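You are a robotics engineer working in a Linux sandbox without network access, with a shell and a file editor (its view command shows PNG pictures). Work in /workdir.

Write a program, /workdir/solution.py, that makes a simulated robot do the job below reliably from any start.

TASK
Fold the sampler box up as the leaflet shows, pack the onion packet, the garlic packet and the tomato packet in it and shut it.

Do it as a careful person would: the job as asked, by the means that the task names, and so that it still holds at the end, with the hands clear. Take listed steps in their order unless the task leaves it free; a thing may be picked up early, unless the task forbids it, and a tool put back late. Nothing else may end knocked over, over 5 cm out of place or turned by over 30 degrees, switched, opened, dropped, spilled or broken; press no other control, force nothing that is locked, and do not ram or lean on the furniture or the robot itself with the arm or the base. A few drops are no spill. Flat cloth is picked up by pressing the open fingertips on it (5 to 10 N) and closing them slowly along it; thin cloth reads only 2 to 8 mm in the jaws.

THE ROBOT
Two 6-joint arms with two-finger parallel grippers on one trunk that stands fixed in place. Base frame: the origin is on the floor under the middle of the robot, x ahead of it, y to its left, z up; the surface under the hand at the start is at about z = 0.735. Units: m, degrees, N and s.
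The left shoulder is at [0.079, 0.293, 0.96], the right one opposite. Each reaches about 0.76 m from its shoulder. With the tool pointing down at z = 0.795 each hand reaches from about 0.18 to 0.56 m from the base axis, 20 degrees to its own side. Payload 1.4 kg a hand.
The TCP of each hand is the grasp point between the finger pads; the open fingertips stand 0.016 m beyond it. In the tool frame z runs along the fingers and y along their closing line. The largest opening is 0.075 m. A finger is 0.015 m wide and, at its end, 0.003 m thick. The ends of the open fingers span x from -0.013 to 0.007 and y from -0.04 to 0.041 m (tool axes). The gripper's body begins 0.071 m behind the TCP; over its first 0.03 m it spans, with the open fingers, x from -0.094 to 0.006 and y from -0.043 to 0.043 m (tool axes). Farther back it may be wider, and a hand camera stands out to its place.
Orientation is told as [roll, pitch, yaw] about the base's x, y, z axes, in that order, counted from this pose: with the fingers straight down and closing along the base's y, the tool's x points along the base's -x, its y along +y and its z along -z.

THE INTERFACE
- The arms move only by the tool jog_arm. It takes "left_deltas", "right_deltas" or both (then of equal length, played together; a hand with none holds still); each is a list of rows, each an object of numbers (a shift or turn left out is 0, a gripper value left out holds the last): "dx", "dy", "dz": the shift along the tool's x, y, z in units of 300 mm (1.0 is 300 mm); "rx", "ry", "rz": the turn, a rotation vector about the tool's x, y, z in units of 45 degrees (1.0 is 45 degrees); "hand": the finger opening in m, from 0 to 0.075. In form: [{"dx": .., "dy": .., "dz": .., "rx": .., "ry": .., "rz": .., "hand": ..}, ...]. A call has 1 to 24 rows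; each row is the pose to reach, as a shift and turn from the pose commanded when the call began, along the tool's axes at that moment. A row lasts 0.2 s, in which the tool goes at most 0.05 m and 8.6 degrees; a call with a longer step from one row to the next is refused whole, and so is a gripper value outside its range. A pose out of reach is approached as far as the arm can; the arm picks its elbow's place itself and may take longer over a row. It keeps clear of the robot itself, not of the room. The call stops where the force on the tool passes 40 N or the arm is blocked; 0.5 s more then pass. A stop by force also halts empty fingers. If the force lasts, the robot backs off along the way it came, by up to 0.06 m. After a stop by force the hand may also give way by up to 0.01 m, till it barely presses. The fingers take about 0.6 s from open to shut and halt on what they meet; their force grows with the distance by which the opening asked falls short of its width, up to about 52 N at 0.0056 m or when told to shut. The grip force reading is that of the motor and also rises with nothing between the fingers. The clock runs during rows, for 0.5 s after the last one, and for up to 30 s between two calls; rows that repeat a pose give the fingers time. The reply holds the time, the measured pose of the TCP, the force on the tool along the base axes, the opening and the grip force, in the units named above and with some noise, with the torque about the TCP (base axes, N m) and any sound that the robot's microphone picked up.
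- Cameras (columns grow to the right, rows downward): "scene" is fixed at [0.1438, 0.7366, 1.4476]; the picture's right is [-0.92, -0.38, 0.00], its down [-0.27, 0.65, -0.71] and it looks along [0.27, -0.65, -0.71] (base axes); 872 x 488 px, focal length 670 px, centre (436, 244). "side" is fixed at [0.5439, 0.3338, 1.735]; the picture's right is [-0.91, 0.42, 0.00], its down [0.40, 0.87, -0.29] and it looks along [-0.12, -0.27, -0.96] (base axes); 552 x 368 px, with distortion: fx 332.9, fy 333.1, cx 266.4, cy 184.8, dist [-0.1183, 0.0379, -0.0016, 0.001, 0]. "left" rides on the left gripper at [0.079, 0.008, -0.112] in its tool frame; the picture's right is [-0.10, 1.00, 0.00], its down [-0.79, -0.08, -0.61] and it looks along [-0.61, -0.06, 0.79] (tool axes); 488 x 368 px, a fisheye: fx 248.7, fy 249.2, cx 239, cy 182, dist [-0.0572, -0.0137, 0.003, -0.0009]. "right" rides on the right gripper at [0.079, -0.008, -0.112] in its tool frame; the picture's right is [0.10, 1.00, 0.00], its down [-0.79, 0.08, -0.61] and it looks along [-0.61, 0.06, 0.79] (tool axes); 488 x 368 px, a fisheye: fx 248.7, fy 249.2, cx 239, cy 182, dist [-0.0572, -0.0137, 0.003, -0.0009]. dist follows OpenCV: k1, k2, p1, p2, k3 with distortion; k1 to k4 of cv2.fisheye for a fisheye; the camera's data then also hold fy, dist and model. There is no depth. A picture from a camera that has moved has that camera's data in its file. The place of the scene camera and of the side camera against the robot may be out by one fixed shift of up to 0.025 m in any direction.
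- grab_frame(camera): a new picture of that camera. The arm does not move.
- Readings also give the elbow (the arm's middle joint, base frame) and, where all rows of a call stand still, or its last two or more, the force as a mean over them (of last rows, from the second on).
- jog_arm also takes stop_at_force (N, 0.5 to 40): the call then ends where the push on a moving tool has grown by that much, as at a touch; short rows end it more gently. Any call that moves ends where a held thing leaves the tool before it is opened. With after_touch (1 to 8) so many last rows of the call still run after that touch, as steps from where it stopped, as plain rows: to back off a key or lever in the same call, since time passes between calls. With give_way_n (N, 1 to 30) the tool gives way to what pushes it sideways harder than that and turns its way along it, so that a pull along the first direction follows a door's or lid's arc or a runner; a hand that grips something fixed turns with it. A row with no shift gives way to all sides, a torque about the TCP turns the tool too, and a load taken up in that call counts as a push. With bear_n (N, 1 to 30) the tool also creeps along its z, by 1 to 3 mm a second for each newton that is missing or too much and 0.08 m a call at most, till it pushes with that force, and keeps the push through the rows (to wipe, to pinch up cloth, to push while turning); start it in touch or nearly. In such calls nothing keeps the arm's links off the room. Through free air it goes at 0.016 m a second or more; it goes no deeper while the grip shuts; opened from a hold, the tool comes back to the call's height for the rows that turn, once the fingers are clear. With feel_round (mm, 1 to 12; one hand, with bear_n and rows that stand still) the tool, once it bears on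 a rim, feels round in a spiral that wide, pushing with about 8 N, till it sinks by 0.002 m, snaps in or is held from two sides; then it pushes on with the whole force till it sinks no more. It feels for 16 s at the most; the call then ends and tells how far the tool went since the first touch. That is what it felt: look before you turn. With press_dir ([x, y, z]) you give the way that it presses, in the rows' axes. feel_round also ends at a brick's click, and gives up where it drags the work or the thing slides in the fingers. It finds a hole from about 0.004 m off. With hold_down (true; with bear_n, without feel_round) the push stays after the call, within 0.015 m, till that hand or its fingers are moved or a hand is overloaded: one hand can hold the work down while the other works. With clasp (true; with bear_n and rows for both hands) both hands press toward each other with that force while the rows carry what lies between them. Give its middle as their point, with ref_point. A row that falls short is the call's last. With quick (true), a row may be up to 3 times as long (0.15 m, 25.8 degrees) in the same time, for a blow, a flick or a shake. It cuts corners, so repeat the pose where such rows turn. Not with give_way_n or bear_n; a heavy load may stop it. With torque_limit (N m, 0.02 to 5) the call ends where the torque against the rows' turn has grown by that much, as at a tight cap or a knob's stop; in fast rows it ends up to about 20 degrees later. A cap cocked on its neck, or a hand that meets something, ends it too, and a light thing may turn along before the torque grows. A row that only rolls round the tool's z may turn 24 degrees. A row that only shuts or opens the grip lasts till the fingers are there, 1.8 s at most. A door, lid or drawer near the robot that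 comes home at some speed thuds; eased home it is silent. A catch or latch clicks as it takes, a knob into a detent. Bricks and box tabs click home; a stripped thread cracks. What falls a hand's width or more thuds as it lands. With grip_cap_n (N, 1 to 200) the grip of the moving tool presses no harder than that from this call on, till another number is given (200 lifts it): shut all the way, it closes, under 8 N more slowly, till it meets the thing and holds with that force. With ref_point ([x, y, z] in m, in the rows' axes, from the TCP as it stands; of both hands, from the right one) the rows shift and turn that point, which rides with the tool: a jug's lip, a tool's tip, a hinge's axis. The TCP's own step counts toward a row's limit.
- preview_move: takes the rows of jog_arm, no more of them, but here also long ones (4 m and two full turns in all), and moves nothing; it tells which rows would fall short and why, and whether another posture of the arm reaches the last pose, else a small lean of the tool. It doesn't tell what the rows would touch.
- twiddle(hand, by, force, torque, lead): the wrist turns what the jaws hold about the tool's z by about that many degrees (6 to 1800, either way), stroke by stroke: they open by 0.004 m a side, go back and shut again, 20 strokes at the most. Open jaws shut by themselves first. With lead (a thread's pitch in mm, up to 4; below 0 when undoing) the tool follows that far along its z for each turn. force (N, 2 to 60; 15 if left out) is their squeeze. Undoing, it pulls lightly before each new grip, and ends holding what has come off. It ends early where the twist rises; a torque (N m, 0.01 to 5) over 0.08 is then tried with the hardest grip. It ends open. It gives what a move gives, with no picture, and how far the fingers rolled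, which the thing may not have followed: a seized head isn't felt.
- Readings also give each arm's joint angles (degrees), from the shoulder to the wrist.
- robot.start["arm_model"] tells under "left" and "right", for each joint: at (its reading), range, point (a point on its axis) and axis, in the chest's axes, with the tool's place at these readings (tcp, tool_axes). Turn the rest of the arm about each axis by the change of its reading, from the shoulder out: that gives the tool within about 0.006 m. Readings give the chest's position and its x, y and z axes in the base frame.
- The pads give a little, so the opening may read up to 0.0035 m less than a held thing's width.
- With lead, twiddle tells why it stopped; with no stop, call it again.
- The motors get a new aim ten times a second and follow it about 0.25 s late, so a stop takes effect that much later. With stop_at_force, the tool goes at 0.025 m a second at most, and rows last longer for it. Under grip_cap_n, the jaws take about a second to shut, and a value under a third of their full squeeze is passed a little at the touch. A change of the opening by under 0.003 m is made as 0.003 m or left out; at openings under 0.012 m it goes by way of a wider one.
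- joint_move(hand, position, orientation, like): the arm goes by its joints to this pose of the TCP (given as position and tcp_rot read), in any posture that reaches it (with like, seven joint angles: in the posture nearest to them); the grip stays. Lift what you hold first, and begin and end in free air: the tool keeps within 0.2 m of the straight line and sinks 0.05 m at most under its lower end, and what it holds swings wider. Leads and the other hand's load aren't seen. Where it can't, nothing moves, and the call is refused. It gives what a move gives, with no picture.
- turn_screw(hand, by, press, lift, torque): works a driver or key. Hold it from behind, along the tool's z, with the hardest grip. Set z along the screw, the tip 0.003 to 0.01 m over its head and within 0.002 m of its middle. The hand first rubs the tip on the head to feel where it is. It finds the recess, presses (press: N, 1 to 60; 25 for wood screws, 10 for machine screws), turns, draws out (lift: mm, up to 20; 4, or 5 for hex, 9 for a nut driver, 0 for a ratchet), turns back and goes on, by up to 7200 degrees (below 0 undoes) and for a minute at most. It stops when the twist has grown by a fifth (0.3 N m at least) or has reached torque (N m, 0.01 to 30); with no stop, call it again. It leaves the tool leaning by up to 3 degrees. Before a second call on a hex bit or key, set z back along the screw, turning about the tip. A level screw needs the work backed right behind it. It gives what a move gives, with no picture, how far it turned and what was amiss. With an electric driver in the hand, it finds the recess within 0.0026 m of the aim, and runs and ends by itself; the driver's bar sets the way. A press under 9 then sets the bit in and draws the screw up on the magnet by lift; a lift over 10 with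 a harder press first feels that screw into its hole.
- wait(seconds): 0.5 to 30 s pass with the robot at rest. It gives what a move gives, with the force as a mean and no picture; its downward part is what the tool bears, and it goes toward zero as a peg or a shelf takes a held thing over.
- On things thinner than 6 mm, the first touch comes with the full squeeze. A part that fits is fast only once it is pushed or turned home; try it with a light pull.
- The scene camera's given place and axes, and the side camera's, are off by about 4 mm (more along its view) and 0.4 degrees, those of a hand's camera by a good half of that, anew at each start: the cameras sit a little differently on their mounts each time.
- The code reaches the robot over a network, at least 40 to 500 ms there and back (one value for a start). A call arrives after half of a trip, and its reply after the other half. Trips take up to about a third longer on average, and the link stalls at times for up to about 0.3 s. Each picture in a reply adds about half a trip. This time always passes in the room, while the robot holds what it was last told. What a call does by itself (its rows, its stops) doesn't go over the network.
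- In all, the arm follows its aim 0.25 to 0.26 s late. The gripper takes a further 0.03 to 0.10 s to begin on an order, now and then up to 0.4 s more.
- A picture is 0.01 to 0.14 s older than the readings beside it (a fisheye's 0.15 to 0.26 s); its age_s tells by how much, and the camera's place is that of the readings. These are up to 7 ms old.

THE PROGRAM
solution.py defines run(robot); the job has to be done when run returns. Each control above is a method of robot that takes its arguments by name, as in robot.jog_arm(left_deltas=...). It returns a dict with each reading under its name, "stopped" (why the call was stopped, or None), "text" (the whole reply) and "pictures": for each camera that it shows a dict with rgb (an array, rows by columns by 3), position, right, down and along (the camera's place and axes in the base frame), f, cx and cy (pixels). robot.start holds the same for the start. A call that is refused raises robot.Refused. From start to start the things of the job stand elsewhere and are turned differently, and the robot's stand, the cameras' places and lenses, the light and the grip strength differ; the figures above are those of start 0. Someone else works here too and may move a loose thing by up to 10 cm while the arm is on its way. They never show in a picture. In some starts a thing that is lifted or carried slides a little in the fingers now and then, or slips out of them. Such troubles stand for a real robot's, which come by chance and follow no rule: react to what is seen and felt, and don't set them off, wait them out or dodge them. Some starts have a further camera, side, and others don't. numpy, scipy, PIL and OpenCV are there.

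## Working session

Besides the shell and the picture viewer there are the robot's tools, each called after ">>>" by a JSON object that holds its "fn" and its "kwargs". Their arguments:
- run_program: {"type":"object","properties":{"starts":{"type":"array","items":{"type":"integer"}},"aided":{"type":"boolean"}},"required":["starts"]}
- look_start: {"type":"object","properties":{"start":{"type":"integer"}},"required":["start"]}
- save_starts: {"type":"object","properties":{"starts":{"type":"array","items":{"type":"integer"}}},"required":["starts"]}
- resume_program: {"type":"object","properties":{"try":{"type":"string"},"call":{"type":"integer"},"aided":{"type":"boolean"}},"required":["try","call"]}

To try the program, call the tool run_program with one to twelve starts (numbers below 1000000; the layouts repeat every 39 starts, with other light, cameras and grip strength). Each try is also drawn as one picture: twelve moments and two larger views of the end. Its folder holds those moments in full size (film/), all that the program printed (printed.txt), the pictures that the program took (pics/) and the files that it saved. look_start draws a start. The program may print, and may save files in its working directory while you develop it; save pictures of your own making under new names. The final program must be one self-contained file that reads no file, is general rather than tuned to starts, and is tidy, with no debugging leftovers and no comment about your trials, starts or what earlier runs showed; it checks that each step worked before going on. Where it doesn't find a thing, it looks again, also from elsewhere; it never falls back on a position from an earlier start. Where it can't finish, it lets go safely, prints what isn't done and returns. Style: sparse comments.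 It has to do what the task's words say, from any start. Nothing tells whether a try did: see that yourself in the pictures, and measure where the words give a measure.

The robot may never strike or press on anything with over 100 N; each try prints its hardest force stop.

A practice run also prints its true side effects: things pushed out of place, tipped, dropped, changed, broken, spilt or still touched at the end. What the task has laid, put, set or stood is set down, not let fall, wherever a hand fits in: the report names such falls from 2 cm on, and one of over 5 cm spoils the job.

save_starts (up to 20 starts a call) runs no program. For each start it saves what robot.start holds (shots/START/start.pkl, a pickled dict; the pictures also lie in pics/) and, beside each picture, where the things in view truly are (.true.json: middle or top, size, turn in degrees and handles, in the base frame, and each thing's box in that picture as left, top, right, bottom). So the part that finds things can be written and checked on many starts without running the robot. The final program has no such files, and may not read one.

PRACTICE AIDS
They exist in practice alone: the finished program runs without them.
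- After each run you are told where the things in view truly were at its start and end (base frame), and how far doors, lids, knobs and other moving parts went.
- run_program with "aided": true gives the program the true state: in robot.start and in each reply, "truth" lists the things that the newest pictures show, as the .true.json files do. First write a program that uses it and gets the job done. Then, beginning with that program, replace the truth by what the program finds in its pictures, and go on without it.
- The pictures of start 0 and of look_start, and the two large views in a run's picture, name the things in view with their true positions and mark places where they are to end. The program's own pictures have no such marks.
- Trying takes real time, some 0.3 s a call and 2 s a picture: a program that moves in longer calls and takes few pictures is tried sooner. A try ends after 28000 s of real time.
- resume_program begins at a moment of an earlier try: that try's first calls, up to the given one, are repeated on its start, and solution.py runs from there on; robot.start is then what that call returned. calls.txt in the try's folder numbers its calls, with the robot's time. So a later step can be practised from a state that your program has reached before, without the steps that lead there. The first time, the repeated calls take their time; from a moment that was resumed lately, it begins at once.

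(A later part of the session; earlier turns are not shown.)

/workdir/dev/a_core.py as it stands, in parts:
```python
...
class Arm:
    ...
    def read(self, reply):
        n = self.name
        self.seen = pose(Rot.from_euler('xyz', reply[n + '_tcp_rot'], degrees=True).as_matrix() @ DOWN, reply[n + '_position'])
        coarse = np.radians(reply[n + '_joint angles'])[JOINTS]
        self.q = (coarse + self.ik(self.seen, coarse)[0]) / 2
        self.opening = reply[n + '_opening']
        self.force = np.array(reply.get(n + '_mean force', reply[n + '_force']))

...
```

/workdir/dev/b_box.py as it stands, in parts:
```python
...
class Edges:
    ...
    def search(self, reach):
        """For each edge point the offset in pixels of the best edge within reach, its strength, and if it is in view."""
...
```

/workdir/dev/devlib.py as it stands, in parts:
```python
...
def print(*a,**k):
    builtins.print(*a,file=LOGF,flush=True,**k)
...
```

```bash
cd /workdir/dev; cat a_core.py
```

```text
"""Fold the sampler box, pack the three packets in it and shut it."""
import contextlib
import copy
import heapq
import itertools
from functools import lru_cache

import numpy as np
import cv2
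from scipy.ndimage import map_coordinates
from scipy.spatial.transform import Rotation as Rot

TABLE = 0.735
HANDS = ('left', 'right')
DOWN = np.diag([-1.0, 1.0, -1.0])
JOINTS = [0, 1, 3, 4, 5, 6]
EX, EY, EZ = np.eye(3)
STIFFNESS = np.array([80.0, 80, 80, 10, 10, 10])
LAG = np.radians([[-0.27, -1.05, -1.1, -0.75, -0.65, -0.6], [0.27, 1.05, 0.7, 0.7, 0.65, 0.65]])
TIP = np.array([0, 0, 0.016])
SQUARE = np.array([(1, 1, 0), (1, -1, 0), (-1, -1, 0), (-1, 1, 0)])


class Trouble(Exception):
    pass


# ---------------------------------------------------------------- geometry

def unit(v):
    v = np.asarray(v, float)
    return v / (np.linalg.norm(v, axis=-1, keepdims=True) + 1e-12)


def skew(v):
    return np.array([[0, -v[2], v[1]], [v[2], 0, -v[0]], [-v[1], v[0], 0.0]])


def turned(axis, radians):
    k, a = skew(axis), np.asarray(radians)[..., None, None]
    return np.eye(3) + np.sin(a) * k + (1 - np.cos(a)) * (k @ k)


def expm(w):
    a = np.sqrt(w[0] ** 2 + w[1] ** 2 + w[2] ** 2) + 1e-15
    return turned(w / a, a)


def logm(R):
    v = np.array([R[2, 1] - R[1, 2], R[0, 2] - R[2, 0], R[1, 0] - R[0, 1]]) / 2
    s, c = np.linalg.norm(v), (np.trace(R) - 1) / 2
    if c < -0.99:
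        return Rot.from_matrix(R).as_rotvec()
    return v if s < 1e-9 else v * np.arctan2(s, c) / s


def rot(axis, degrees):
    return turned(unit(axis), np.radians(degrees))


def pose(R=np.eye(3), p=(0, 0, 0)):
    T = np.zeros(np.broadcast_shapes(R.shape[:-2], np.shape(p)[:-1]) + (4, 4))
    T[..., :3, :3], T[..., :3, 3], T[..., 3, 3] = R, p, 1
    return T


def planar(place):
    """The transforms for places (x, y, yaw) on the table."""
    x, y, yaw = np.moveaxis(np.asarray(place, float), -1, 0)
    return pose(turned(EZ, np.radians(yaw)), np.stack([x, y, 0 * x], -1))


def inv(T):
    return pose(T[:3, :3].T, -T[:3, :3].T @ T[:3, 3])


def carry(T, P):
    """Points P[n, 3], or one point, as they lie under the transforms T[..., 4, 4]."""
    return P @ np.swapaxes(T[..., :3, :3], -1, -2) + (T[..., None, :3, 3] if np.ndim(P) > 1 else T[..., :3, 3])


def about(point, axis, degrees):
    R = rot(axis, degrees)
    return pose(R, point - R @ point)


def shifted(T, d):
    return pose(T[..., :3, :3], T[..., :3, 3] + d)


def blend(A, B, s):
    return pose(expm(s * logm(B[:3, :3] @ A[:3, :3].T)) @ A[:3, :3], A[:3, 3] + s * (B[:3, 3] - A[:3, 3]))


def gap(A, B):
    return np.linalg.norm(A[:3, 3] - B[:3, 3]), np.degrees(np.linalg.norm(logm(A[:3, :3].T @ B[:3, :3])))


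def wrap(degrees):
    return (degrees + 180) % 360 - 180


def mm(*v):
    return np.array(v, float) / 1000


def axes(along, side):
    """Tool axes with the fingers pointing along `along` and tool x as near to `side` as may be."""
    z = unit(along)
    x = unit(np.asarray(side, float) - z * np.dot(side, z))
    return np.column_stack([x, np.cross(z, x), z])


# ---------------------------------------------------------------- arms

class Way:
    """A point of a path: tool pose, opening, the force to exert at the tool's point `at`, the box as it will be.
    `order` is the opening to ask for where the jaws are to squeeze; `aid` tells the other hand's part (see Holds)."""

    def __init__(self, T, jaw=0.0, force=(0, 0, 0), box=None, at=TIP, speed=None, torque=0, order=None, aid=None):
        self.T, self.jaw, self.force, self.box, self.at, self.speed = T, jaw, np.array(force, float), box, at, speed
        self.torque, self.order, self.aid = np.zeros(3) + torque, order, aid
        self.wrench = np.r_[force, np.cross(T[:3, :3] @ at, force) + torque]

    @property
    def grip(self):
        return self.jaw if self.order is None else self.order

    def but(self, **changes):
        return Way(**{**{k: v for k, v in vars(self).items() if k != 'wrench'}, **changes})

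    def moved(self, G):
        return self.but(T=G @ self.T, force=G[:3, :3] @ self.force, torque=G[:3, :3] @ self.torque)

    def free(self, shift=(0, 0, 0)):
        return Way(shifted(self.T, shift), self.jaw, box=self.box, order=self.order)

    def back(self, distance):
        return self.free(distance * unit(EZ - self.T[:3, 2]))


class Arm:
    """Kinematics of one arm, its commanded pose and what is known of its errors."""

    def __init__(self, name, start):
        model, chest = start['arm_model'][name], np.array(start['chest position'])
        self.name = name
        self.at = np.radians(model['at'])[JOINTS]
        self.limits = np.radians(model['range'])[JOINTS]
        self.points = np.array(model['point'])[JOINTS] + chest
        self.axes = unit(np.array(model['axis'])[JOINTS])
        self.home = pose(Rot.from_matrix(np.array(model['tool_axes']).T).as_matrix(), np.array(model['tcp']) + chest)
        self.offset, self.seat = np.zeros(6), np.eye(4)
        self.lag = LAG.copy()
        self.read(start)
        self.let_go()

    def read(self, reply):
        n = self.name
        self.seen = pose(Rot.from_euler('xyz', reply[n + '_tcp_rot'], degrees=True).as_matrix() @ DOWN, reply[n + '_position'])
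        coarse = np.radians(reply[n + '_joint angles'])[JOINTS]
        self.q = (coarse + self.ik(self.seen, coarse)[0]) / 2
        self.opening = reply[n + '_opening']
        self.force = np.array(reply.get(n + '_mean force', reply[n + '_force']))

    def fk(self, q, jacobian=False):
        R, t, A, P = np.broadcast_to(np.eye(3), q.shape[:-1] + (3, 3)), 0, [], []
        for axis, point, turn in zip(self.axes, self.points, np.moveaxis(q - self.at, -1, 0)):
            A.append(R @ axis)
            P.append(R @ point + t)
            R = R @ turned(axis, turn)
            t = P[-1] - R @ point
        T = pose(R, t) @ self.home
        if not jacobian:
            return T
        A, D = np.stack(A, -1), T[..., :3, 3:] - np.stack(P, -1)
        return T, np.concatenate([np.cross(A, D, axis=-2), A], -2)

    def ik(self, T, q):
        for _ in range(40):
            now, J = self.fk(q, True)
            e = np.r_[T[:3, 3] - now[:3, 3], logm(T[:3, :3] @ now[:3, :3].T)]
            if np.abs(e).max() < 2e-5:
                return q, True
            step = np.linalg.solve(J.T @ J + 1e-5 * np.eye(6), J.T @ e)
            q = q + step * min(1, 0.4 / np.abs(step).max())
        return q, False

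    def joints_for(self, T, q):
        q, ok = self.ik(T, q + self.offset)
        return q - self.offset, ok

    def reaching(self, T, q):
        """Joint angles within their limits that put the tool at a pose or close by."""
        q, ok = self.joints_for(T, q)
        within = np.clip(q, self.limits[:, 0] + 0.02, self.limits[:, 1] - 0.02)
        if not ok or np.abs(within - q).max() > 0.12:
            raise Trouble('the %s arm cannot reach %s' % (self.name, np.round(T[:3, 3], 3)))
        return within

    @property
    def tool(self):
        return self.fk(self.q + self.offset)

    @property
    def goal(self):
        return self.fk(self.q_goal + self.offset)

    def lead(self, way):
        return np.where(way > 0, self.lag[1], -self.lag[0]) * way

    def learn(self):
        """At rest in free air, each joint's error shows how it lags here in the direction it last went."""
        self.lag = np.clip(self.lag + (np.outer([-1, 1], self.way) > 0.9) * (self.q_goal - self.q), LAG - 0.02, LAG + 0.02)

    def row(self, T):
        D = inv(self.cmd) @ T
        return dict(zip(('dx', 'dy', 'dz', 'rx', 'ry', 'rz'), np.r_[D[:3, 3] / 0.3, logm(D[:3, :3]) * 4 / np.pi].tolist()))

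    def let_go(self):
        """After a call that was cut short, the command of either arm is about where it stands."""
        self.cmd, self.q_cmd, self.q_goal, self.synced = self.seen, self.q, self.q, False
        self.way, self.wrench, self.jaw = np.zeros(6), np.zeros(6), self.opening

    def bearable(self, q, wrench):
        """How far the joints yield to a load, and the share of it at which the arm does not yet count as blocked."""
        J = self.fk(q, True)[1]
        yielding = (J * wrench[..., None]).sum(-2) / STIFFNESS
        share = 1 / np.maximum(1, np.linalg.norm((J[..., :3, :] * yielding[..., None, :]).sum(-1), axis=-1) / 0.095)
        return yielding * share[..., None], share

    def sag(self, q, wrench):
        return self.bearable(q, wrench)[0] if wrench.any() else 0


class Rig:
    """Moves both arms along paths, leading each joint by the lag that its friction causes."""

    def __init__(self, robot):
        self.robot = robot
        self.arms = {h: Arm(h, robot.start) for h in HANDS}
        self.cameras = [c for c in ('scene', 'side') if c in robot.start['pictures']]
        self.places, self.clicks = {}, 0

    def take(self, reply):
        self.reply = reply
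        self.clicks += sum(line.count('click') for line in reply['text'].splitlines() if 'heard' in line)
        for arm in self.arms.values():
            arm.read(reply)
        return reply

    def jump(self, hand, T):
        """An absolute move, after which the commanded pose is known again."""
        arm = self.arms[hand]
        q, _ = arm.joints_for(T, arm.q)
        cmd = arm.fk(q)
        angles = Rot.from_matrix(cmd[:3, :3] @ DOWN).as_euler('xyz', degrees=True)
        try:
            self.take(self.robot.joint_move(hand=hand, position=cmd[:3, 3].tolist(), orientation=angles.tolist()))
        except self.robot.Refused as refusal:
            raise Trouble(str(refusal))
        arm.cmd, arm.q_cmd, arm.q_goal, arm.wrench, arm.synced = cmd, q, q, np.zeros(6), True
        arm.way = np.clip((q - arm.q) / arm.lag[1], -1, 1)

    def send(self, rows, **options):
        """rows: for each hand a list of (joint command, opening)."""
        count = max(len(r) for r in rows.values())
        rows = {h: r + [r[-1]] * (count - len(r)) for h, r in rows.items()}
        last = {h: (self.arms[h].q_cmd, self.arms[h].cmd) for h in rows}
        steps = {h: [] for h in rows}
        for i in range(count):
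            gaps = [gap(last[h][1], self.arms[h].fk(rows[h][i][0])) for h in rows]
            n = int(max(max(d / 0.045, a / 7.8) for d, a in gaps)) + 1
            for h in rows:
                q0, (q1, jaw) = last[h][0], rows[h][i]
                for k in range(1, n + 1):
                    q = q0 + (q1 - q0) * k / n
                    steps[h].append((q, self.arms[h].fk(q), jaw))
                last[h] = steps[h][-1][:2]
        for i in range(0, len(steps[next(iter(rows))]), 24):
            call = {}
            for h in rows:
                arm, call[h + '_deltas'] = self.arms[h], []
                for q, T, jaw in steps[h][i:i + 24]:
                    row = arm.row(T)
                    if abs(jaw - arm.jaw) > 1e-6:
                        row['hand'] = arm.jaw = float(np.clip(jaw, 0, 0.075))
                    call[h + '_deltas'].append(row)
                arm.q_cmd, arm.cmd = q, T
            try:
                reply = self.take(self.robot.jog_arm(**call, **options))
                amiss = reply['stopped'] or next((line for line in reply['text'].splitlines() if 'out of reach' in line), None)
            except self.robot.Refused as refusal:
                amiss = str(refusal)
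            if amiss:
                for arm in self.arms.values():
                    arm.let_go()
                raise Trouble(amiss)

    def move(self, speed=0.12, turn=35, squeeze=None, closing=0.08, **paths):
        """Follow equally long lists of Ways, with one hand or both."""
        last = {h: Way(self.arms[h].goal, self.arms[h].jaw, self.arms[h].wrench[:3]) for h in paths}
        for h in paths:
            last[h].wrench = self.arms[h].wrench
        q, steps = {h: self.arms[h].q_goal for h in paths}, {h: [] for h in paths}
        for ways in zip(*paths.values()):
            ways, seconds = dict(zip(paths, ways)), 0.1
            for h, way in ways.items():
                d, a = gap(last[h].T, way.T)
                d += np.linalg.norm(way.force - last[h].force) / 500
                seconds = max(seconds, d / (way.speed or speed), a / turn, abs(way.grip - last[h].grip) / closing)
            n = int(seconds * 5 + 0.99)
            for h, way in ways.items():
                arm, old = self.arms[h], last[h]
                for s in np.arange(1, n + 1) / n:
                    q[h] = arm.reaching(blend(old.T, way.T, s), q[h])
                    grip = old.grip + (way.grip - old.grip) * s
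                    grip = grip if grip > 0.016 else way.grip  # small steps near shut get lost
                    steps[h].append((q[h], grip, old.wrench + (way.wrench - old.wrench) * s))
            last = ways
        self.follow(steps, **({'grip_cap_n': squeeze} if squeeze else {}))

    def allowed(self, **paths):
        """Whether the robot would go through these Ways without falling short."""
        call = {}
        for h, ways in paths.items():
            arm, q, call[h + '_deltas'] = self.arms[h], self.arms[h].q_goal, []
            for way in ways[:24]:
                q, _ = arm.joints_for(way.T, q)
                call[h + '_deltas'].append(arm.row(arm.fk(q + arm.sag(q, 1.15 * way.wrench))))
        return 'would fall short' not in self.robot.preview_move(**call)['text']

    def follow(self, steps, **options):
        """steps: for each hand a list of (joint angles, opening, wrench to exert)."""
        rows = {}
        for h in steps:
            arm, rows[h] = self.arms[h], []
            for q, jaw, wrench in steps[h]:
                arm.way = np.clip(arm.way + (q - arm.q_goal) / np.radians(0.12), -1, 1)
                rows[h].append((q + arm.lead(arm.way) + arm.sag(q, wrench), jaw))
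                arm.q_goal, arm.wrench = q, wrench
            rows[h].append(rows[h][-1])
        self.send(rows, **options)

    def grip(self, hand, opening, **options):
        self.send({hand: [(self.arms[hand].q_cmd, opening)] * 2}, **options)

    def rest(self, seconds):
        self.take(self.robot.wait(seconds=seconds))

    def picture(self, camera):
        cam = Camera(self.robot.grab_frame(camera=camera)['pictures'][camera], self.arms.get(camera))
        cam.T = self.places.get(camera, cam.T)
        cam.links = np.vstack([limb(arm, arm.tool, 0)[1][:7] for arm in self.arms.values() if arm is not cam.arm])
        return cam


# ---------------------------------------------------------------- cameras

class Camera:
    def __init__(self, shot, arm=None):
        self.rgb, self.arm = shot['rgb'], arm
        self.lens = {k: shot.get(k) for k in ('f', 'fy', 'cx', 'cy', 'dist', 'model')}
        R = Rot.from_matrix(np.column_stack([shot['right'], shot['down'], shot['along']])).as_matrix()
        self.T = pose(R, shot['position'])
        if arm is not None:
            self.mount = arm.seat @ inv(arm.seen) @ self.T
            self.q, self.T = arm.q, arm.tool @ self.mount
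        self.filtered, self.links = None, []

    def pivot(self):
        return self.T[:3, 3] if self.arm is None else (self.T @ inv(self.mount))[:3, 3]

    def inside(self, u):
        height, width = self.rgb.shape[:2]
        ok = (u[..., 0] > 4) & (u[..., 0] < width - 5) & (u[..., 1] > 4) & (u[..., 1] < height - 5)
        if self.lens['model'] == 'fisheye':
            ok &= np.hypot(u[..., 0] - self.lens['cx'], u[..., 1] - self.lens['cy']) < 0.93 * self.lens['f']
        return ok

    def layers(self):
        """Log pictures of red over blue and of brightness, and where the robot is not in the way. Also finds the table's tint."""
        if self.filtered is None:
            self.logs = logs = np.log(cv2.GaussianBlur(self.rgb.astype(np.float32), (0, 0), 0.7) + 4)
            warm, light = logs[..., 0] - logs[..., 2], logs.mean(-1)
            u = self.project(np.mgrid[0.3:0.75:0.01, -0.35:0.6:0.01, TABLE:TABLE + 0.5].reshape(3, -1).T)
            col, row = u[self.inside(u)].astype(int).T
            if len(col) < 50:
                row, col = np.mgrid[50:300:10, 100:400:10].reshape(2, -1)
            level = np.percentile(light[row, col], 75)
            lit, dark = light[row, col] > level - 0.65, light < level - 0.95
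            self.neutral = np.percentile(warm[row, col][lit], 15) + 0.02
            self.grey = np.median(logs[row, col][lit & (warm[row, col] < self.neutral + 0.1)], 0)
            black = np.uint8(dark & (cv2.GaussianBlur(warm, (0, 0), 1) < self.neutral + 0.25))
            plain = 1 - np.float32(cv2.dilate(cv2.erode(black, None), None, iterations=4) * dark)
            for *centre, radius in self.links:
                depth = (centre - self.T[:3, 3]) @ self.T[:3, 2]
                if depth > 0.1:
                    cv2.circle(plain, tuple(map(int, self.project(centre))), int(1.1 * self.lens['f'] * radius / depth), 0, -1)
            self.filtered = warm, light, plain
        return self.filtered

    def sample(self, P, layer):
        """Where a grid of points is in plain view, and what a layer has there."""
        u = self.project(P).astype(np.float32)
        plain, values = (cv2.remap(picture, u[..., 0], u[..., 1], cv2.INTER_LINEAR) for picture in (self.layers()[2], layer))
        return self.inside(u) & (plain > 0.5), values

    def inks(self):
        """How red, green and blue each pixel is; grey and card count as none of them."""
        self.layers()
        red, green, blue = np.moveaxis(self.logs - self.grey, -1, 0)
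        hue = (red - green) - 0.7 * np.maximum(green - blue, 0)
        return np.clip(np.dstack([hue - 0.14, np.minimum(-hue - 0.14, green - blue), np.minimum(blue - red, blue - green) - 0.1]) / 0.12, 0, 1)

    def project(self, P):
        x, y, z = np.moveaxis((np.asarray(P) - self.T[:3, 3]) @ self.T[:3, :3], -1, 0)
        lens = self.lens
        if lens['model'] == 'fisheye':
            r = np.hypot(x, y) + 1e-12
            t, k = np.minimum(np.arctan2(r, z), 1.5), lens['dist']
            t2 = t * t
            g = t * (1 + t2 * (k[0] + t2 * (k[1] + t2 * (k[2] + t2 * k[3])))) / r
            u, v = x * g, y * g
        else:
            z = np.maximum(z, 0.01)
            u, v = np.clip(x / z, -1.5, 1.5), np.clip(y / z, -1.5, 1.5)
            if lens['dist'] is not None:
                k1, k2, p1, p2, k3 = lens['dist']
                r2 = u * u + v * v
                g = 1 + r2 * (k1 + r2 * (k2 + r2 * k3))
                u, v = u * g + 2 * p1 * u * v + p2 * (r2 + 2 * u * u), v * g + p1 * (r2 + 2 * v * v) + 2 * p2 * u * v
        return np.stack([lens['f'] * u + lens['cx'], (lens['fy'] or lens['f']) * v + lens['cy']], -1)
```

```bash
cd /workdir/dev; cat mk.sh devlib.py x4.py thaw.py; head -c 600 st.py; cat sh.py; ls ../runs | tail -n 60 | tr '\n' ' '
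```

```text
#!/bin/bash
cd /workdir/dev; cat [a-g]_*.py devlib.py "$@" > ../solution.py; python3 -m py_compile ../solution.py && rm -rf ../__pycache__


import pickle,builtins,time,zlib
SHORT={'left side':'LS','right side':'RS','left back ear':'LB','right back ear':'RB','left front ear':'LF','right front ear':'RF','front wall':'F','wall top':'T','inner wall':'I','back wall':'B','lid':'L','left lid wing':'LW','right lid wing':'RW','lid flap':'P'}
TRUTH={};FRESH=[]
I=lambda v:','.join(str(int(round(x))) for x in v)
def tangles(): return {n:TRUTH['sampler box '+n]['now'] for n in SHORT if 'sampler box '+n in TRUTH}
def tbox():
    t=TRUTH['sampler box'];return Box.lying(*t['centre'][:2],t['yaw'],{**dict.fromkeys(SHORT,0.),**tangles()})
def astr(a): return ' '.join(f'{SHORT[k]}{round(v)}'+'?'*('sampler box '+k not in FRESH) for k,v in a.items() if abs(v)>=1)
def show(rig,tag,hands=HANDS):
    b=TRUTH.get('sampler box')
    print(tag,astr(tangles()),'|',b and I(list(np.array(b['centre'])*1000)+[b['yaw'],b['tilt']]),*['%s e%s'%(h[0].upper(),I((rig.arms[h].tool-rig.arms[h].goal)[:3,3]*1000)) for h in hands])
LOG=[];CAMS=[];CREW=[]
_init=Crew.__init__
def init(self,robot):
    _init(self,robot);CREW[:]=[self]
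Crew.__init__=init
_take=Rig.take
def take(self,reply):
    r=_take(self,reply)
    TRUTH.update({t['name']:t for t in reply.get('truth',[])});FRESH[:]=[t['name'] for t in reply.get('truth',[])]
    LOG.append(dict(r={k:v for k,v in reply.items() if k not in('pictures',)},arms={h:dict(q=a.q,qc=a.q_cmd,qg=a.q_goal,way=a.way,w=a.wrench,tool=a.tool,goal=a.goal,jaw=a.jaw) for h,a in self.arms.items()},box=CREW and CREW[0].box and (CREW[0].box.place.tolist(),{k:float(v) for k,v in CREW[0].box.angles.items()})))
    return r
Rig.take=take
_picture=Rig.picture
def picture(self,camera):
    c=_picture(self,camera)
    CAMS.append(dict(name=camera,T=c.T.copy(),links=c.links,mount=getattr(c,'mount',None),truth=dict(TRUTH),t=self.reply['t']))
    return c
Rig.picture=picture
LOGF=open('log.txt','w')
def print(*a,**k):
    builtins.print(*a,file=LOGF,flush=True,**k)
def run(robot):
    import traceback
    np.set_printoptions(precision=1,suppress=True,linewidth=200)
    TRUTH.update({t['name']:t for t in robot.start.get('truth',[])})
    try: main(robot)
    except Exception: print(traceback.format_exc()[-900:])
    finally: pickle.dump((dict(robot.start,pictures=None),LOG,CAMS,MEAS),open('log.pkl','wb'))
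def resume(robot,live=False):
    crew=Job(robot);d=STATES[min(STATES,key=lambda t:abs(t-robot.start['t']))]
    if TRUTH: TRUTH.update({**d['truth'],**TRUTH})
    crew.rig.reply=robot.start;crew.before=tangles()
    for h,arm in crew.arms.items(): arm.offset,arm.seat=np.array(d[h][0]),np.array(d[h][1])
    crew.rig.places={k:np.array(v) for k,v in d['places'].items()};crew.box=Box.lying(*d['place'],d['angles']);crew.packets={k:np.array(v) for k,v in d['packets'].items()};crew.rig.clicks=d['clicks'];crew.packed=d.get('packed',{})
    tall=np.arange(260)[:,None]>=np.array(d['tall'])[None];crew.table=Table(d['edge'],np.unpackbits(np.frombuffer(zlib.decompress(d['low']),np.uint8)).reshape(260,400)>0,tall)
    for h,arm in crew.arms.items():
        a=d['arms'][h];arm.q_cmd,arm.q_goal,arm.way,arm.wrench=(np.array(a[k]) for k in ('qc','qg','way','w'));arm.cmd=arm.fk(arm.q_cmd);arm.synced=True;arm.jaw=a['jaw'] or (arm.opening>.02)*arm.opening
    mark(crew,'r')
    return crew
def mark(crew,tag):
    d={h:(a.offset.tolist(),a.seat.tolist()) for h,a in crew.arms.items()};d.update(places={k:v.tolist() for k,v in crew.rig.places.items()},place=crew.box.place.tolist(),angles={k:float(v) for k,v in crew.box.angles.items()})
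    t=crew.table;d.update(packets={k:v.tolist() for k,v in crew.packets.items()},clicks=crew.rig.clicks,packed={k:float(v) for k,v in crew.packed.items()},edge=float(t.edge),tall=(260-t.tall.sum(0)).tolist(),low=zlib.compress(np.packbits(t.taken&~t.tall).tobytes()))
    open('state_%s.py'%tag,'w').write('STATE=%r\n'%d);print('mark',tag,'t',crew.rig.reply['t'])
_approach=Crew.approach
def approach(crew,task):
    t0=time.process_time();hand,legs,paths=r=_approach(crew,task);Rb=crew.box.T[:3,:3];T=paths[1][hand][0].T;hold=paths[0].get(other(hand),[None])[0];crew.before=tangles()
    print('>',task.name,hand,'z',I(T[:3,2]@Rb*100),'x',I(T[:3,0]@Rb*100),'hold',hold and I(carry(inv(crew.box.T)@hold.T,TIP)*1000),'err',I(shift_to(tbox().place,crew.box.place)*[1e3,1e3,1]) if TRUTH else '','t',crew.rig.reply['t'],'cpu %.1f'%(time.process_time()-t0))
    return r
Crew.approach=approach
_run=Crew.run;VERBOSE=[0]
def run_leg(crew,hand,leg,path,persist):
    n=len(LOG)
    try: _run(crew,hand,leg,path,persist)
    finally:
        if VERBOSE[0]>1: [crew.rig.picture(c) for c in (other(hand),'scene')]
        arm,w,Rb=crew.arms[hand],path[hand][-1],crew.box.T[:3,:3];now=tangles()
        snd=[l for e in LOG[n:] for l in e['r']['text'].splitlines() if 'heard' in l]
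        snd+=['LEFT' for e in LOG[n:] if persist and 'left the tool' in str(e['r']['stopped'])]
        if VERBOSE[0] or snd: print('   jaw %.1f/%.1f g%.0f'%(arm.opening*1e3,w.jaw*1e3,crew.rig.reply[hand+'_grip_force']),'e',I((carry(arm.tool,w.at)-carry(w.T,w.at))@Rb*1e3),'F',I(arm.force@Rb),'x',I(crew.extra.values()),'lag',round(gap(arm.seen,arm.cmd)[0]*1e3),astr({k:v for k,v in now.items() if abs(v-crew.before.get(k,0))>2}),*snd,*(['aid e',I((carry(crew.arms[other(hand)].tool,TIP)-carry(path[other(hand)][-1].T,TIP))@Rb*1e3),'box',I((tbox().T[:3,3]-crew.box.T[:3,3])@Rb*1e3),TRUTH['sampler box']['tilt']] if leg[-1].aid else []))
Crew.run=run_leg
_slide=Crew.slide
def slide_(crew,target):
    v=VERBOSE[0];VERBOSE[0]=0;r=_slide(crew,target);VERBOSE[0]=v
    if r: print('  slid',r,I(target[-1]*[1e3,1e3,1]),'->',I(crew.box.place*[1e3,1e3,1]))
    return r
Crew.slide=slide_

CHEAT=[0];MEAS=[]
_measure=Job.measure
def measure(crew,spans,*a,**k):
    n=len(CAMS);before=crew.box;t0=time.process_time();_measure(crew,spans,*a,**k);b=crew.box
    MEAS.append(dict(cams=list(range(n,len(CAMS))),place=before.place,angles=before.angles,spans=spans,got=b.angles,truth=dict(TRUTH),t=crew.rig.reply['t']))
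    if not TRUTH: return print('  =',' '.join('%s%.0f'%(SHORT[k],b.angles[k]) for k in spans),I(b.place*[1e3,1e3,1]))
    t=tbox();bad={k:v for k,v in t.angles.items() if abs(v-b.angles[k])>6}
    print('  =',' '.join('%s%.0f/%.0f'%(SHORT[k],b.angles[k],t.angles[k]) for k in spans),'| off:',' '.join('%s%.0f/%.0f'%(SHORT[k],b.angles[k],v) for k,v in bad.items() if k not in spans),'|',I(t.place*[1e3,1e3,1]),'err',I(shift_to(t.place,b.place)*[1e3,1e3,1]),'tilt',TRUTH['sampler box']['tilt'],'cpu %.1f'%(time.process_time()-t0))
    if CHEAT[0]: crew.box=b.bent(bad)
Job.measure=measure
_recover=Job.recover
def recover(crew):
    import sys,traceback;e=sys.exc_info()[1]
    if e is not None and not isinstance(e,Trouble): print('BUG',traceback.format_exc()[-700:])
    print('!',str(e).replace('out of reach, approached as far as the arm can','').replace('; the commanded pose is now the measured one','')[:120],astr(tangles()),'t',crew.rig.reply['t']);_recover(crew)
Job.recover=recover
_read=read_box
def read_box(cams,box,spans):
    r=_read(cams,box,spans)
    if r[0]<.75: print('  share %.2f'%r[0],len(cams),I(r[1].place*[1e3,1e3,1]),TRUTH and I(tbox().place*[1e3,1e3,1]))
    return r
def tpacket(n):
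    t=TRUTH[n+' packet'];return pose(rot(EZ,t['yaw']),np.array(t['centre'])-.01*EZ)
_seek=Job.seek
def seek(crew,n):
    r=_seek(crew,n)
    if TRUTH: print('  seen',n,I(carry(inv(crew.box.T),r[:3,3])*1e3),'true',I(carry(inv(tbox().T),tpacket(n)[:3,3])*1e3),round(wrap(TRUTH[n+' packet']['yaw']-tbox().place[2])),TRUTH[n+' packet']['tilt'])
    return r
Job.seek=seek
def chain(crew,first=0,last=99):
    for i,step in list(enumerate(crew.steps()))[first:last]:
        amiss=crew.carry_out(step)
        if amiss: raise amiss
        mark(crew,str(i))
    crew.recover();crew.rig.rest(10);crew.rig.picture('scene');TRUTH and show(crew.rig,'end',[])
_may=Crew.may_visit
def may(crew,hand,poses):
    r=_may(crew,hand,poses);print('  may',hand,I(poses[-1][:3,3]*1e3),I(poses[-1][:3,2]*100),r);return r
Crew.may_visit=may
def main(robot):
    chain(resume(robot),7)
# thaw.py RUN T [RUN T ...] -> st.py with STATES keyed by time; prints the call numbers
import sys,pickle,glob,re,numpy as np
out={}
for run,t in zip(sys.argv[1::2],sys.argv[2::2]):
    d='/workdir/runs/'+run;t=float(t)
    st,LOG,C,M=pickle.load(open(d+'/log.pkl','rb'))
    e=min(LOG,key=lambda e:abs(e['r']['t']-t));t=e['r']['t']
    marks=[(float(l.split()[3]),l.split()[1]) for l in open(d+'/log.txt') if l.startswith('mark')]
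    tag=([m for m in marks if m[0]<=t+.01] or marks[:1])[-1][1]
    g={};exec(open(d+'/state_%s.py'%tag).read(),g);S=g['STATE']
    S['arms']={h:dict(qc=a['qc'].tolist(),qg=a['qg'].tolist(),way=np.array(a['way']).tolist(),w=a['w'].tolist(),jaw=a.get('jaw',0.)) for h,a in e['arms'].items()}
    TT={}
    for x in LOG:
        if x['r']['t']<=t: TT.update({k['name']:k for k in x['r'].get('truth',[])})
    S['truth']=TT
    if 'box' in e and e['box']: S['place'],S['angles']=next((x for x in LOG if x['r']['t']>t),e)['box']
    else:
        errs=[[float(v) for v in re.search(r'err (\S+)',l).group(1).split(',')] for l in open(d+'/log.txt') if l.startswith('>') and float(re.search(r' t (\S+)',l).group(1))<=t]
        b=TT['sampler box'];S['place']=(np.array([*b['centre'][:2],b['yaw']])+np.array(errs[-1])/[1e3,1e3,1]).tolist()
        S['angles']={k:float(TT.get('sampler box '+k,{}).get('now',0.)) for k in S['angles']}
    S['clicks']=sum(l.count('click') for x in LOG if x['r']['t']<=t for l in x['r']['text'].splitlines() if 'heard' in l) or S['clicks']
    call=[l.split()[0] for l in open(d+'/calls.txt') if l[0].isdigit() and abs(float(l.split()[1])-t)<.051 and 'grab' not in l and 'preview' not in l]
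    print(run,'call',call,'t',t);out[t]=S
open('/workdir/dev/st.py','w').write('STATES=%r\n'%out)
STATES={1293.2: {'left': ([0.00161660936118081, -0.03825209698371424, 0.03511914798501247, -0.06611928794682387, 0.00018856955509469715, 0.0277929549504796], [[0.9999980580586328, 0.0009615334570222268, -0.0017202710176673578, -0.0007223039282441418], [-0.0009555063434228599, 0.9999934150454353, 0.003500981775929073, 0.0013693599601082183], [0.001723626000870861, -0.0034993312473579428, 0.9999923918681733, -0.00013378674395789214], [0.0, 0.0, 0.0, 1.0]]), 'right': ([-0.04248776125912997, 0.01732717633149932, -0.0008449938109136067, 0.013681350576727662, -0.041254010571100834, 0.003797193436411import sys,glob,pickle,re
SH={'left side':'LS','right side':'RS','left back ear':'LB','right back ear':'RB','left lid wing':'LW','right lid wing':'RW','back wall':'B','lid':'L'}
for run in sys.argv[1:]:
  for d in sorted(glob.glob('/workdir/runs/%s_start*'%run)):
    try: s,LOG=pickle.load(open(d+'/log.pkl','rb'))[:2]
    except Exception as e: continue
    L=open(d+'/log.txt').read().splitlines()
    k=[i for i,l in enumerate(L) if l.startswith('mark 7')]
    if not k: continue
    ts=[float(re.search(r' t (\S+)',l)[1]) for l in L[k[0]:] if l.startswith('> lid ')]
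    if not ts: continue
    TT={}
    for e in LOG:
        r=e['r']
        if r['t']>ts[0]+3: break
        TT.update({t['name']:t for t in r.get('truth',[])})
    print(d.split('/')[-1],*['%s%.1f'%(v,TT['sampler box '+k]['now']) for k,v in SH.items()],'tries',len(ts))
092_start52 092_start55 092_start57 092_start58 092_start61 092_start62 092_start63 092_start66 092_start76 092_start78 093_start118 093_start120 093_start121 093_start123 093_start124 093_start125 093_start126 093_start127 093_start128 093_start129 093_start131 093_start132 094_start120 094_start173 094_start176 094_start177 094_start181 094_start182 094_start184 094_start185 094_start186 094_start187 094_start188 094_start189 095_start184 096_start57 097_start190 097_start191 097_start192 097_start194 097_start196 097_start199 097_start202 097_start205 097_start208 097_start213 097_start217 097_start223 098_start11978 098_start13004 098_start2242 098_start30327 098_start3457 098_start351066 098_start39523 098_start5070 098_start585037 098_start780449 098_start8231 098_start97523 
```

```bash
cd /workdir/runs; for d in 09[0-6]_start*; do [ -f $d/log.txt ] || continue; echo -n "${d/_start/:} "; awk '/^mark 7/{p=1} p' $d/log.txt | grep -E '^(  =|!|> lid)' | sed -E 's/^> lid (left|right) .*/>\1/; s/\| off.*//; s/^! (.{30}).*/!\1/' | tr '\n' ' ' | tr -s ' '; echo; done | cut -c1-260; cat 098_start8231/pics/1231_left.json; head -5 098_start8231/calls.txt
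```

```text
090:39 
091:10 
092:41 >left = B89/88 L87/95 P79/84 !None LS90 RS90? LB90 RB89 LF90 
092:44 >left = B89/88 L87/95 P73/84 !None LS90 RS90 LB90 RB90 LF90? 
092:52 >left = B95/88 L82/95 P69/84 !None LS90 RS90 LB90 RB90 LF90? 
092:55 >left = B88/88 L88/95 P71/84 !None LS90 RS90 LB89 RB90 LF90 
092:57  = >left = B90/88 L87/95 P75/84 !None LS90 RS91? LB90 RB90 LF90 
092:58 >left = B55/51 L38/42 P64/67 >left = B86/88 L92/95 P51/84 !None LS90 RS90 LB89 RB89 LF90? 
092:61  = >left = B89/88 L88/95 P73/85 !None LS90 RS89? LB90 RB91 LF90 
092:62 >left = B86/88 L89/95 P69/84 !None LS90 RS89? LB90 RB90 LF90 
092:63  = >left = B88/88 L91/95 P70/84 !None LS90 RS89? LB89 RB90 LF90 
092:66  = >left = B89/88 L90/95 P62/84 !None LS90 RS91 LB90 RB89? LF90 
092:76  = >left = B51/52 L51/50 P49/53 >left = B51/52 L52/51 P49/52 >left = B88/88 L89/95 P60/84 !None LS90 RS90? LB90 RB90 LF90 
092:78 >left = B89/88 L87/95 P74/84 !None LS90 RS90 LB90 RB90? LF90 
094:120 >left = B91/88 L86/95 P64/84 !None LS90 RS90 LB89 RB90 LF90? 
094:173 >left = B87/88 L88/95 P70/84 !None LS90 RS90 LB90 RB89? LF90 
094:176 >left = B89/88 L87/95 P74/85 !None LS90 RS89? LB89 RB89 LF90 
094:177  = >left = B90/88 L89/95 P73/84 !None LS91 RS90? LB89 RB90 LF90 
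094:181 >left = B87/88 L91/95 P71/84 !None LS90 RS91? LB89 RB90 LF90 
094:182  = >right = B88/88 L91/95 P71/84 !None LS91? RS90 LB90 RB90 LF90 
094:184  = >right = B47/48 L25/22 P57/61 >right = B53/49 L18/22 P58/61 >right = B49/49 L22/22 P58/61 >right = B50/49 L21/22 P61/64 = >right = B51/49 L17/22 P64/63 = >right = B51/49 L28/29 P65/62 !the lid will not stay shut LS8 = >right = B52/48 L37/44 P69/55 =
094:185 >left = B91/88 L86/95 P75/84 !None LS90 RS90? LB90 RB89 LF90 
094:186 >left = B88/88 L90/95 P72/84 !None LS90 RS89? LB90 RB90 LF90 
094:187 >left = B88/88 L91/95 P71/84 !None LS91 RS90? LB90 RB89 LF90 
094:188 >left = B88/88 L88/95 P72/84 !None LS90 RS90 LB90 RB90 LF90 
094:189 >left = B52/51 L44/44 P47/53 >left = B86/88 L89/95 P68/84 !None LS90 RS90 LB90 RB90 LF90? 
095:184  = >right = B87/88 L90/95 P70/84 = LW78/95 RW81/89 !None LS89? RS90 LB90? RB90 LF9 
096:57 >left = B93/88 L84/95 P70/84 = LW76/88 RW102/93 !None LS90 RS90? LB90 RB89 LF90 
{"position": [0.2272, 0.2538, 1.0852], "right": [0.445, 0.8945, -0.0446], "down": [0.7392, -0.3387, 0.5822], "along": [0.5057, -0.292, -0.8118], "f": 248.7, "cx": 239.0, "cy": 182.0, "fy": 249.2, "dist": [-0.0572, -0.0137, 0.003, -0.0009], "model": "fisheye", "age_s": 0.227}1 0.9 s joint_move
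2 2.0 s joint_move
3 2.3 s grab_frame
4 2.8 s grab_frame
5 3.4 s preview_move
```

```bash
cd /workdir/dev; grep -n -A42 '^class Holds' e_plan.py; grep -n -A14 '^def shut_task' e_plan.py; grep -n -A8 '^def click_task' e_plan.py; grep -n -A48 '^class Task' e_plan.py; cat m0.py
```

```text
14:class Holds:
15-    """Poses at which the second hand may pin the card down with a force, or else stand in the way of the box."""
16-
17-    def __init__(self, poses, costs, down):
18-        self.poses, self.costs, self.down = np.array(poses), np.array(costs), down
19-        self.off = 0.012 * (EZ if down else -EY)
20-
21-    def cleared(self, states):
22-        flat, hand = [n for n in NAMES if all(abs(b.angles.get(m, 0)) < 4 for b in states for m in lineage(n))], balls(self.poses, 0)
23-        clear = np.min([off_card(box, hand[..., :3], HAND[:, 3], flat + ([] if self.down else STANDING)) for box in states], 0)
24-        tips = carry(self.poses, TIP)
25-        keep = (clear > 0.003) & ((np.min([PANELS[n].outside(tips) for n in flat], 0) < -0.008) | (not self.down))
26-        return Holds(self.poses[keep], (self.costs + np.maximum(1 - clear / 0.02, 0) ** 2 / 3)[keep], self.down)
27-
28-    def beside(self, hold, way):
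29-        """What the second hand does at a Way of the first: it stays, or touches the Way's (point, direction, force)."""
30-        if way.aid is None:
31-            return Way(hold, 0, -self.down * EZ - way.force * [0.4, 0.4, 0])
32-        point, direction, force = way.aid
33-        return Way(touching(hold[:3, :3], point + EX * carry(hold, TIP)[0], direction), 0, force)
34-
35-
36-def pins(xs, ys, down):
37-    R = np.array([R for _, R in HOLD_AXES])
38-    return Holds(np.concatenate([standing(R, mm(x, y, 3) + TABLE * EZ) for x in xs for y in ys]),
39-                 [cost for cost, _ in HOLD_AXES] * len(xs) * len(ys), down)
40-
41-
42-def backstops():
43-    poses, costs = [], []
44-    for x, yaw, lean, side in itertools.product((-25, 0, 25), range(0, 360, 45), (6, 14), (-24, -12, 0, 12, 24)):
45-        R = leaning(np.eye(4), yaw, -lean, side)
46-        P = carry(touching(R, np.zeros(3), EY), skin(0))
47-        if P[P[:, 2] < 0.056, 1].max() < 0.009 and P[(P[:, 2] > 0.015) & (P[:, 2] < 0.025), 1].max() > -0.0025:
48-            poses.append(touching(rot(EX, 10) @ R, mm(x, -72.5, 36) + TABLE * EZ, EY))
49-            costs.append((side / 60) ** 2 + abs(x) / 200)
50-    return Holds(poses, costs, 0)
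51-
52-
53-def crowding(between):
54-    return np.where(between > 0.009, np.maximum(1 - between / 0.06, 0) ** 2 + 50 * np.maximum(0.02 - between, 0), np.inf)
55-
56-
217:def shut_task(box):
218-    strokes = [((side / 40) ** 2 + abs(x) / 300, shut_lid(box.home, x, side, yaw))
219-               for x, yaw, side in itertools.product((-25, 0, 25), (0, 180), (0, 14, -14, 28, -28))]
220-    return Task(['lid', 'lid flap', 'back wall'], strokes, backstops(), persist=True)
221-
222-
223-def handles(box):
224-    return [side for side in SIDES if box.angles[side + ' side'] > 55]
225-
226-
227-def slide_task(box, route):
228-    """Lead the box along a row of places by a raised side; until there is one, drag it under a fingertip."""
229-    G, strokes = inv(planar(box.place)), []
230-    for side in handles(box):
231-        name = side + ' side'
182:def click_task(box, y):
183-    return Task(FRONT, [((lean / 40) ** 2 + (side / 40) ** 2 + abs(x) / 300, press(box.home, leaning(np.eye(4), yaw, lean, side), mm(x, y, 50), 25))
184-                        for x, yaw, lean, side in itertools.product((-30, 0, 30), (90, 270), (0, 15, -15), (0, 15, -15))])
185-
186-
187-def back_task(box):
188-    holds = pins((-55, -20, 20, 55), (-15, 10, 35), 16)
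189-    if box.slope('lid') > 12:
190-        return Task(['lid', 'lid flap'], [((lean / 80) ** 2 + (side / 40) ** 2 + abs(x) / 300, push_back(box.home, leaning(np.eye(4), yaw, lean, side), x))
57:class Task:
58-    """Strokes that would each do one step, and the ways in which the other hand may hold the box meanwhile.
59-    `outward` is a direction that had better not point away from the arm; with `persist` a stroke goes on when the
60-    card slides between the fingers."""
61-
62-    def __init__(self, touch, strokes, holds=None, hands=HANDS, outward=(0, 0, 0), persist=False):
63-        self.name, self.hands, self.outward, self.persist, self.strokes, costs, keys = touch[0], hands, outward, persist, [], [], []
64-        for cost, legs in strokes:
65-            ways = [way for leg in legs for way in leg]
66-            clear = min(hand_off_card(w.box, w.T, w.jaw, touch=touch) for w in ways[1::2])
67-            if clear > 0.002:
68-                self.strokes.append(legs)
69-                costs.append(cost + 0.6 * max(1 - clear / 0.012, 0) ** 2)
70-                work = [way for leg in legs[2:-1] for way in leg]
71-                far = max(work, key=lambda w: gap(ways[1].T, w.T)[1] / 300 + gap(ways[1].T, w.T)[0])
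72-                keys.append([ways[0].free(0.045 * EZ), ways[-1].free(0.035 * EZ), ways[1], work[len(work) // 4],
73-                             work[len(work) // 2], far, max(work, key=lambda w: np.linalg.norm(w.force))])
74-        self.costs, self.rated, self.pairs = np.array(costs), {}, {}
75-        self.T, self.wrench = (np.array([[getattr(w, k) for w in ways] for ways in keys]) for k in ('T', 'wrench'))
76-        if keys:
77-            self.jaws = np.array([min(w.jaw + 0.025, keys[0][2].jaw) for w in keys[0]])
78-            aided = [w for w in ways if w.aid]
79-            self.aided = aided and [max(aided, key=lambda w: w.aid[0][2]), max(aided, key=lambda w: np.linalg.norm(w.aid[2]))]
80-            self.holds = holds and holds.cleared([w.box for w in keys[0][2:6]])
81-
82-    def pair_costs(self, i):
83-        """What each hold costs beside one stroke, by the distance between the two hands."""
84-        if i not in self.pairs:
85-            between = apart(balls(self.holds.poses, 0), balls(self.T[i], self.jaws).reshape(-1, 4))
86-            self.pairs[i] = self.holds.costs + crowding(between)
87-        return self.pairs[i]
88-
89-    def options(self, crew, place, limit=2.5):
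90-        """For the box at a place: (cost, hand, stroke's number, hold) for the best few strokes, cheapest first."""
91-        G, found = planar(place), []
92-        for hand in self.hands if self.strokes else ():
93-            arm, T = crew.arms[hand], G @ self.T
94-            near = np.flatnonzero(posture(arm, T)[1].min(1) > 4)
95-            if not len(near):
96-                continue
97-            wrench = (self.wrench[near].reshape(-1, 3) @ G[:3, :3].T).reshape(len(near), -1, 6)
98-            costs, spheres = exerting(arm, T[near], wrench, self.jaws)
99-            costs = costs.max(1) + self.costs[near] + crew.table.hindrance(T[near], spheres[:, :, 0], self.jaws)
100-            radial = (T[near, 2, :3, 3] - arm.points[0]) * [2.5, 2.5, 0]
101-            costs += np.maximum(radial @ G[:3, :3] @ self.outward, 0) * (radial ** 2).sum(1)
102-            ranks = [k for k in np.argsort(costs)[:12 if self.persist else 6] if costs[k] < limit]
103-            helper, holds = crew.arms[other(hand)], self.holds
104-            if not holds:
105-                parked = limb(helper, crew.parks[helper.name], 0.075)[1]
def main(robot):
    chain(Job(robot))
```

```bash
cd /workdir/dev; cat > sq.py <<'EOF'
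import sys,glob,pickle,re,numpy as np
for d in sys.argv[1:]:
    d='/workdir/runs/'+d
    s,LOG=pickle.load(open(d+'/log.pkl','rb'))[:2]
    L=open(d+'/log.txt').read().splitlines()
    k=[i for i,l in enumerate(L) if l.startswith('mark 7')] or [0]
    ts=[float(re.search(r' t (\S+)',l)[1]) for l in L[k[0]:] if l.startswith('> lid ')]
    TT={};out=[];last=None
    for e in LOG:
        r=e['r'];fresh={t['name'] for t in r.get('truth',[])};TT.update({t['name']:t for t in r.get('truth',[])})
        if ts[0]-1<r['t']:
            row='/'.join('%.0f'%TT['sampler box '+n]['now']+'?'*('sampler box '+n not in fresh) for n in ('back wall','lid','lid flap'))
            row+=''.join('*'+l[:40] for l in r['text'].splitlines() if 'heard' in l)+('!'+r['stopped'][:20] if r.get('stopped') else '')
            if row!=last: out.append(row)
            last=row
    print(d.split('/')[-1],*out)
EOF
python3 sq.py 092_start41 092_start44 092_start52 092_start55 092_start58 092_start63 092_start76 094_start120 094_start173 094_start176 094_start177 094_start181 094_start182 094_start185 094_start186 094_start187 094_start188 094_start189
```

```text
092_start41 43?/1/58 91/22/58 91/47/58 91/60/58 91/63/58 91/64/58 88/71/98 87/86/98 88/95/84 88/95/84?
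092_start44 42?/0/61 91/22/61 90/45/61 90/59/61 90/61/61 89/66/103 87/80/107 88/95/84
092_start52 42?/0/64 91/21/64 91/44/64 91/57/64 91/59/64 90/59/64 90/63/103 90/77/110 90/77/109 88/95/84
092_start55 43?/3/65 91/23/65 91/44/64 91/58/64 91/59/64 90/62/106 91/75/113 88/95/84
092_start58 41?/0/67 91/21/67 91/41/66 91/53/66 90/55/66 90/57/70 90/61/112 90/62/112 89/63/109 89/63/105 90/72/97 90/73/95 71/54/67 61/47/67 51/42/67 51?/42/67 51/42/67 90/51/67 84/66/67 84/67/67 84/69/106 84/69/107 84/69/106 84/69/105 87/85/92 87/86/91 88/95/84
092_start63 40?/0/59 40?/-0/59 91/22/59 91/45/59 91/59/59 91/60/59 91/62/59 85/75/89 85/75/90 85/75/91 86/84/95 88/95/84 88/95/84?
092_start76 41?/3/66 91/24/66 90/49/66 90/64/66 90/66/66 85/76/84 85/75/84 89/73/93 89/73/94 90/85/36 90/86/34 67/58/52 58/53/52 52/50/53 90/56/53 87/70/53 87/71/53 85/74/86 85/75/84 85/75/83 85/78/80 86/78/80 86/78/79 90/85/36 90/86/35 70/58/52 57/54/52 52/51/52 90/56/53 85/72/53 85/73/96 87/88/90 88/95/84
094_start120 42?/3/58 91/21/57 91/43/57 91/56/57 91/57/57 90/59/57 89/65/97 89/78/107 88/95/84
094_start173 43?/1/63 91/21/63 90/45/63 90/58/63 90/60/63 89/65/98 88/80/106 88/95/84
094_start176 42?/1/66 91/27/66 90/49/66 90/63/66 90/66/66 88/71/102 87/82/104 88/95/85 88/95/85?
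094_start177 39?/-0/64 91/23/64 91/46/63 90/58/63 90/60/63 90/62/63 90/65/109 86/82/110 88/95/84 88/95/84?
094_start181 42?/1/58 91/24/58 90/48/58 90/61/58 90/63/58 88/68/107 89/79/117 88/95/84
094_start182 42/2/65 42?/2/65 41/2/65 41?/2/65 91/28/65 91/50/65 91/60/65 91/62/65 91/64/65 88/69/107 87/82/108 88/95/84
094_start185 42?/1/58 42?/0/58 91/23/58 91/45/58 90/57/58 90/59/58 90/61/58 90/63/112 87/79/115 88/79/116 88/95/84 88/95/84?
094_start186 42?/1/60 42?/0/60 91/25/60 91/43/60 91/58/60 90/60/60 85/72/100 85/72/101 85/72/103 86/82/111 88/95/84 88/95/84?
094_start187 42?/1/66 91/24/66 91/47/66 91/60/66 91/62/66 88/68/110 86/82/112 88/95/84
094_start188 43?/5/67 91/22/66 90/44/66 90/59/66 90/60/66 90/62/66 89/66/106 86/82/114 88/95/84
094_start189 42?/0/58 91/22/58 90/43/58 90/55/58 90/56/58 90/54/62 90/53/105 90/53/106 91/63/111 91/63/112 86/78/43 86/79/42 56/46/53 53/45/53 51/44/53 51?/44/53 51/44/53 90/50/53 88/60/53 87/62/54 84/67/106 86/79/113 88/95/85 88/95/84
```

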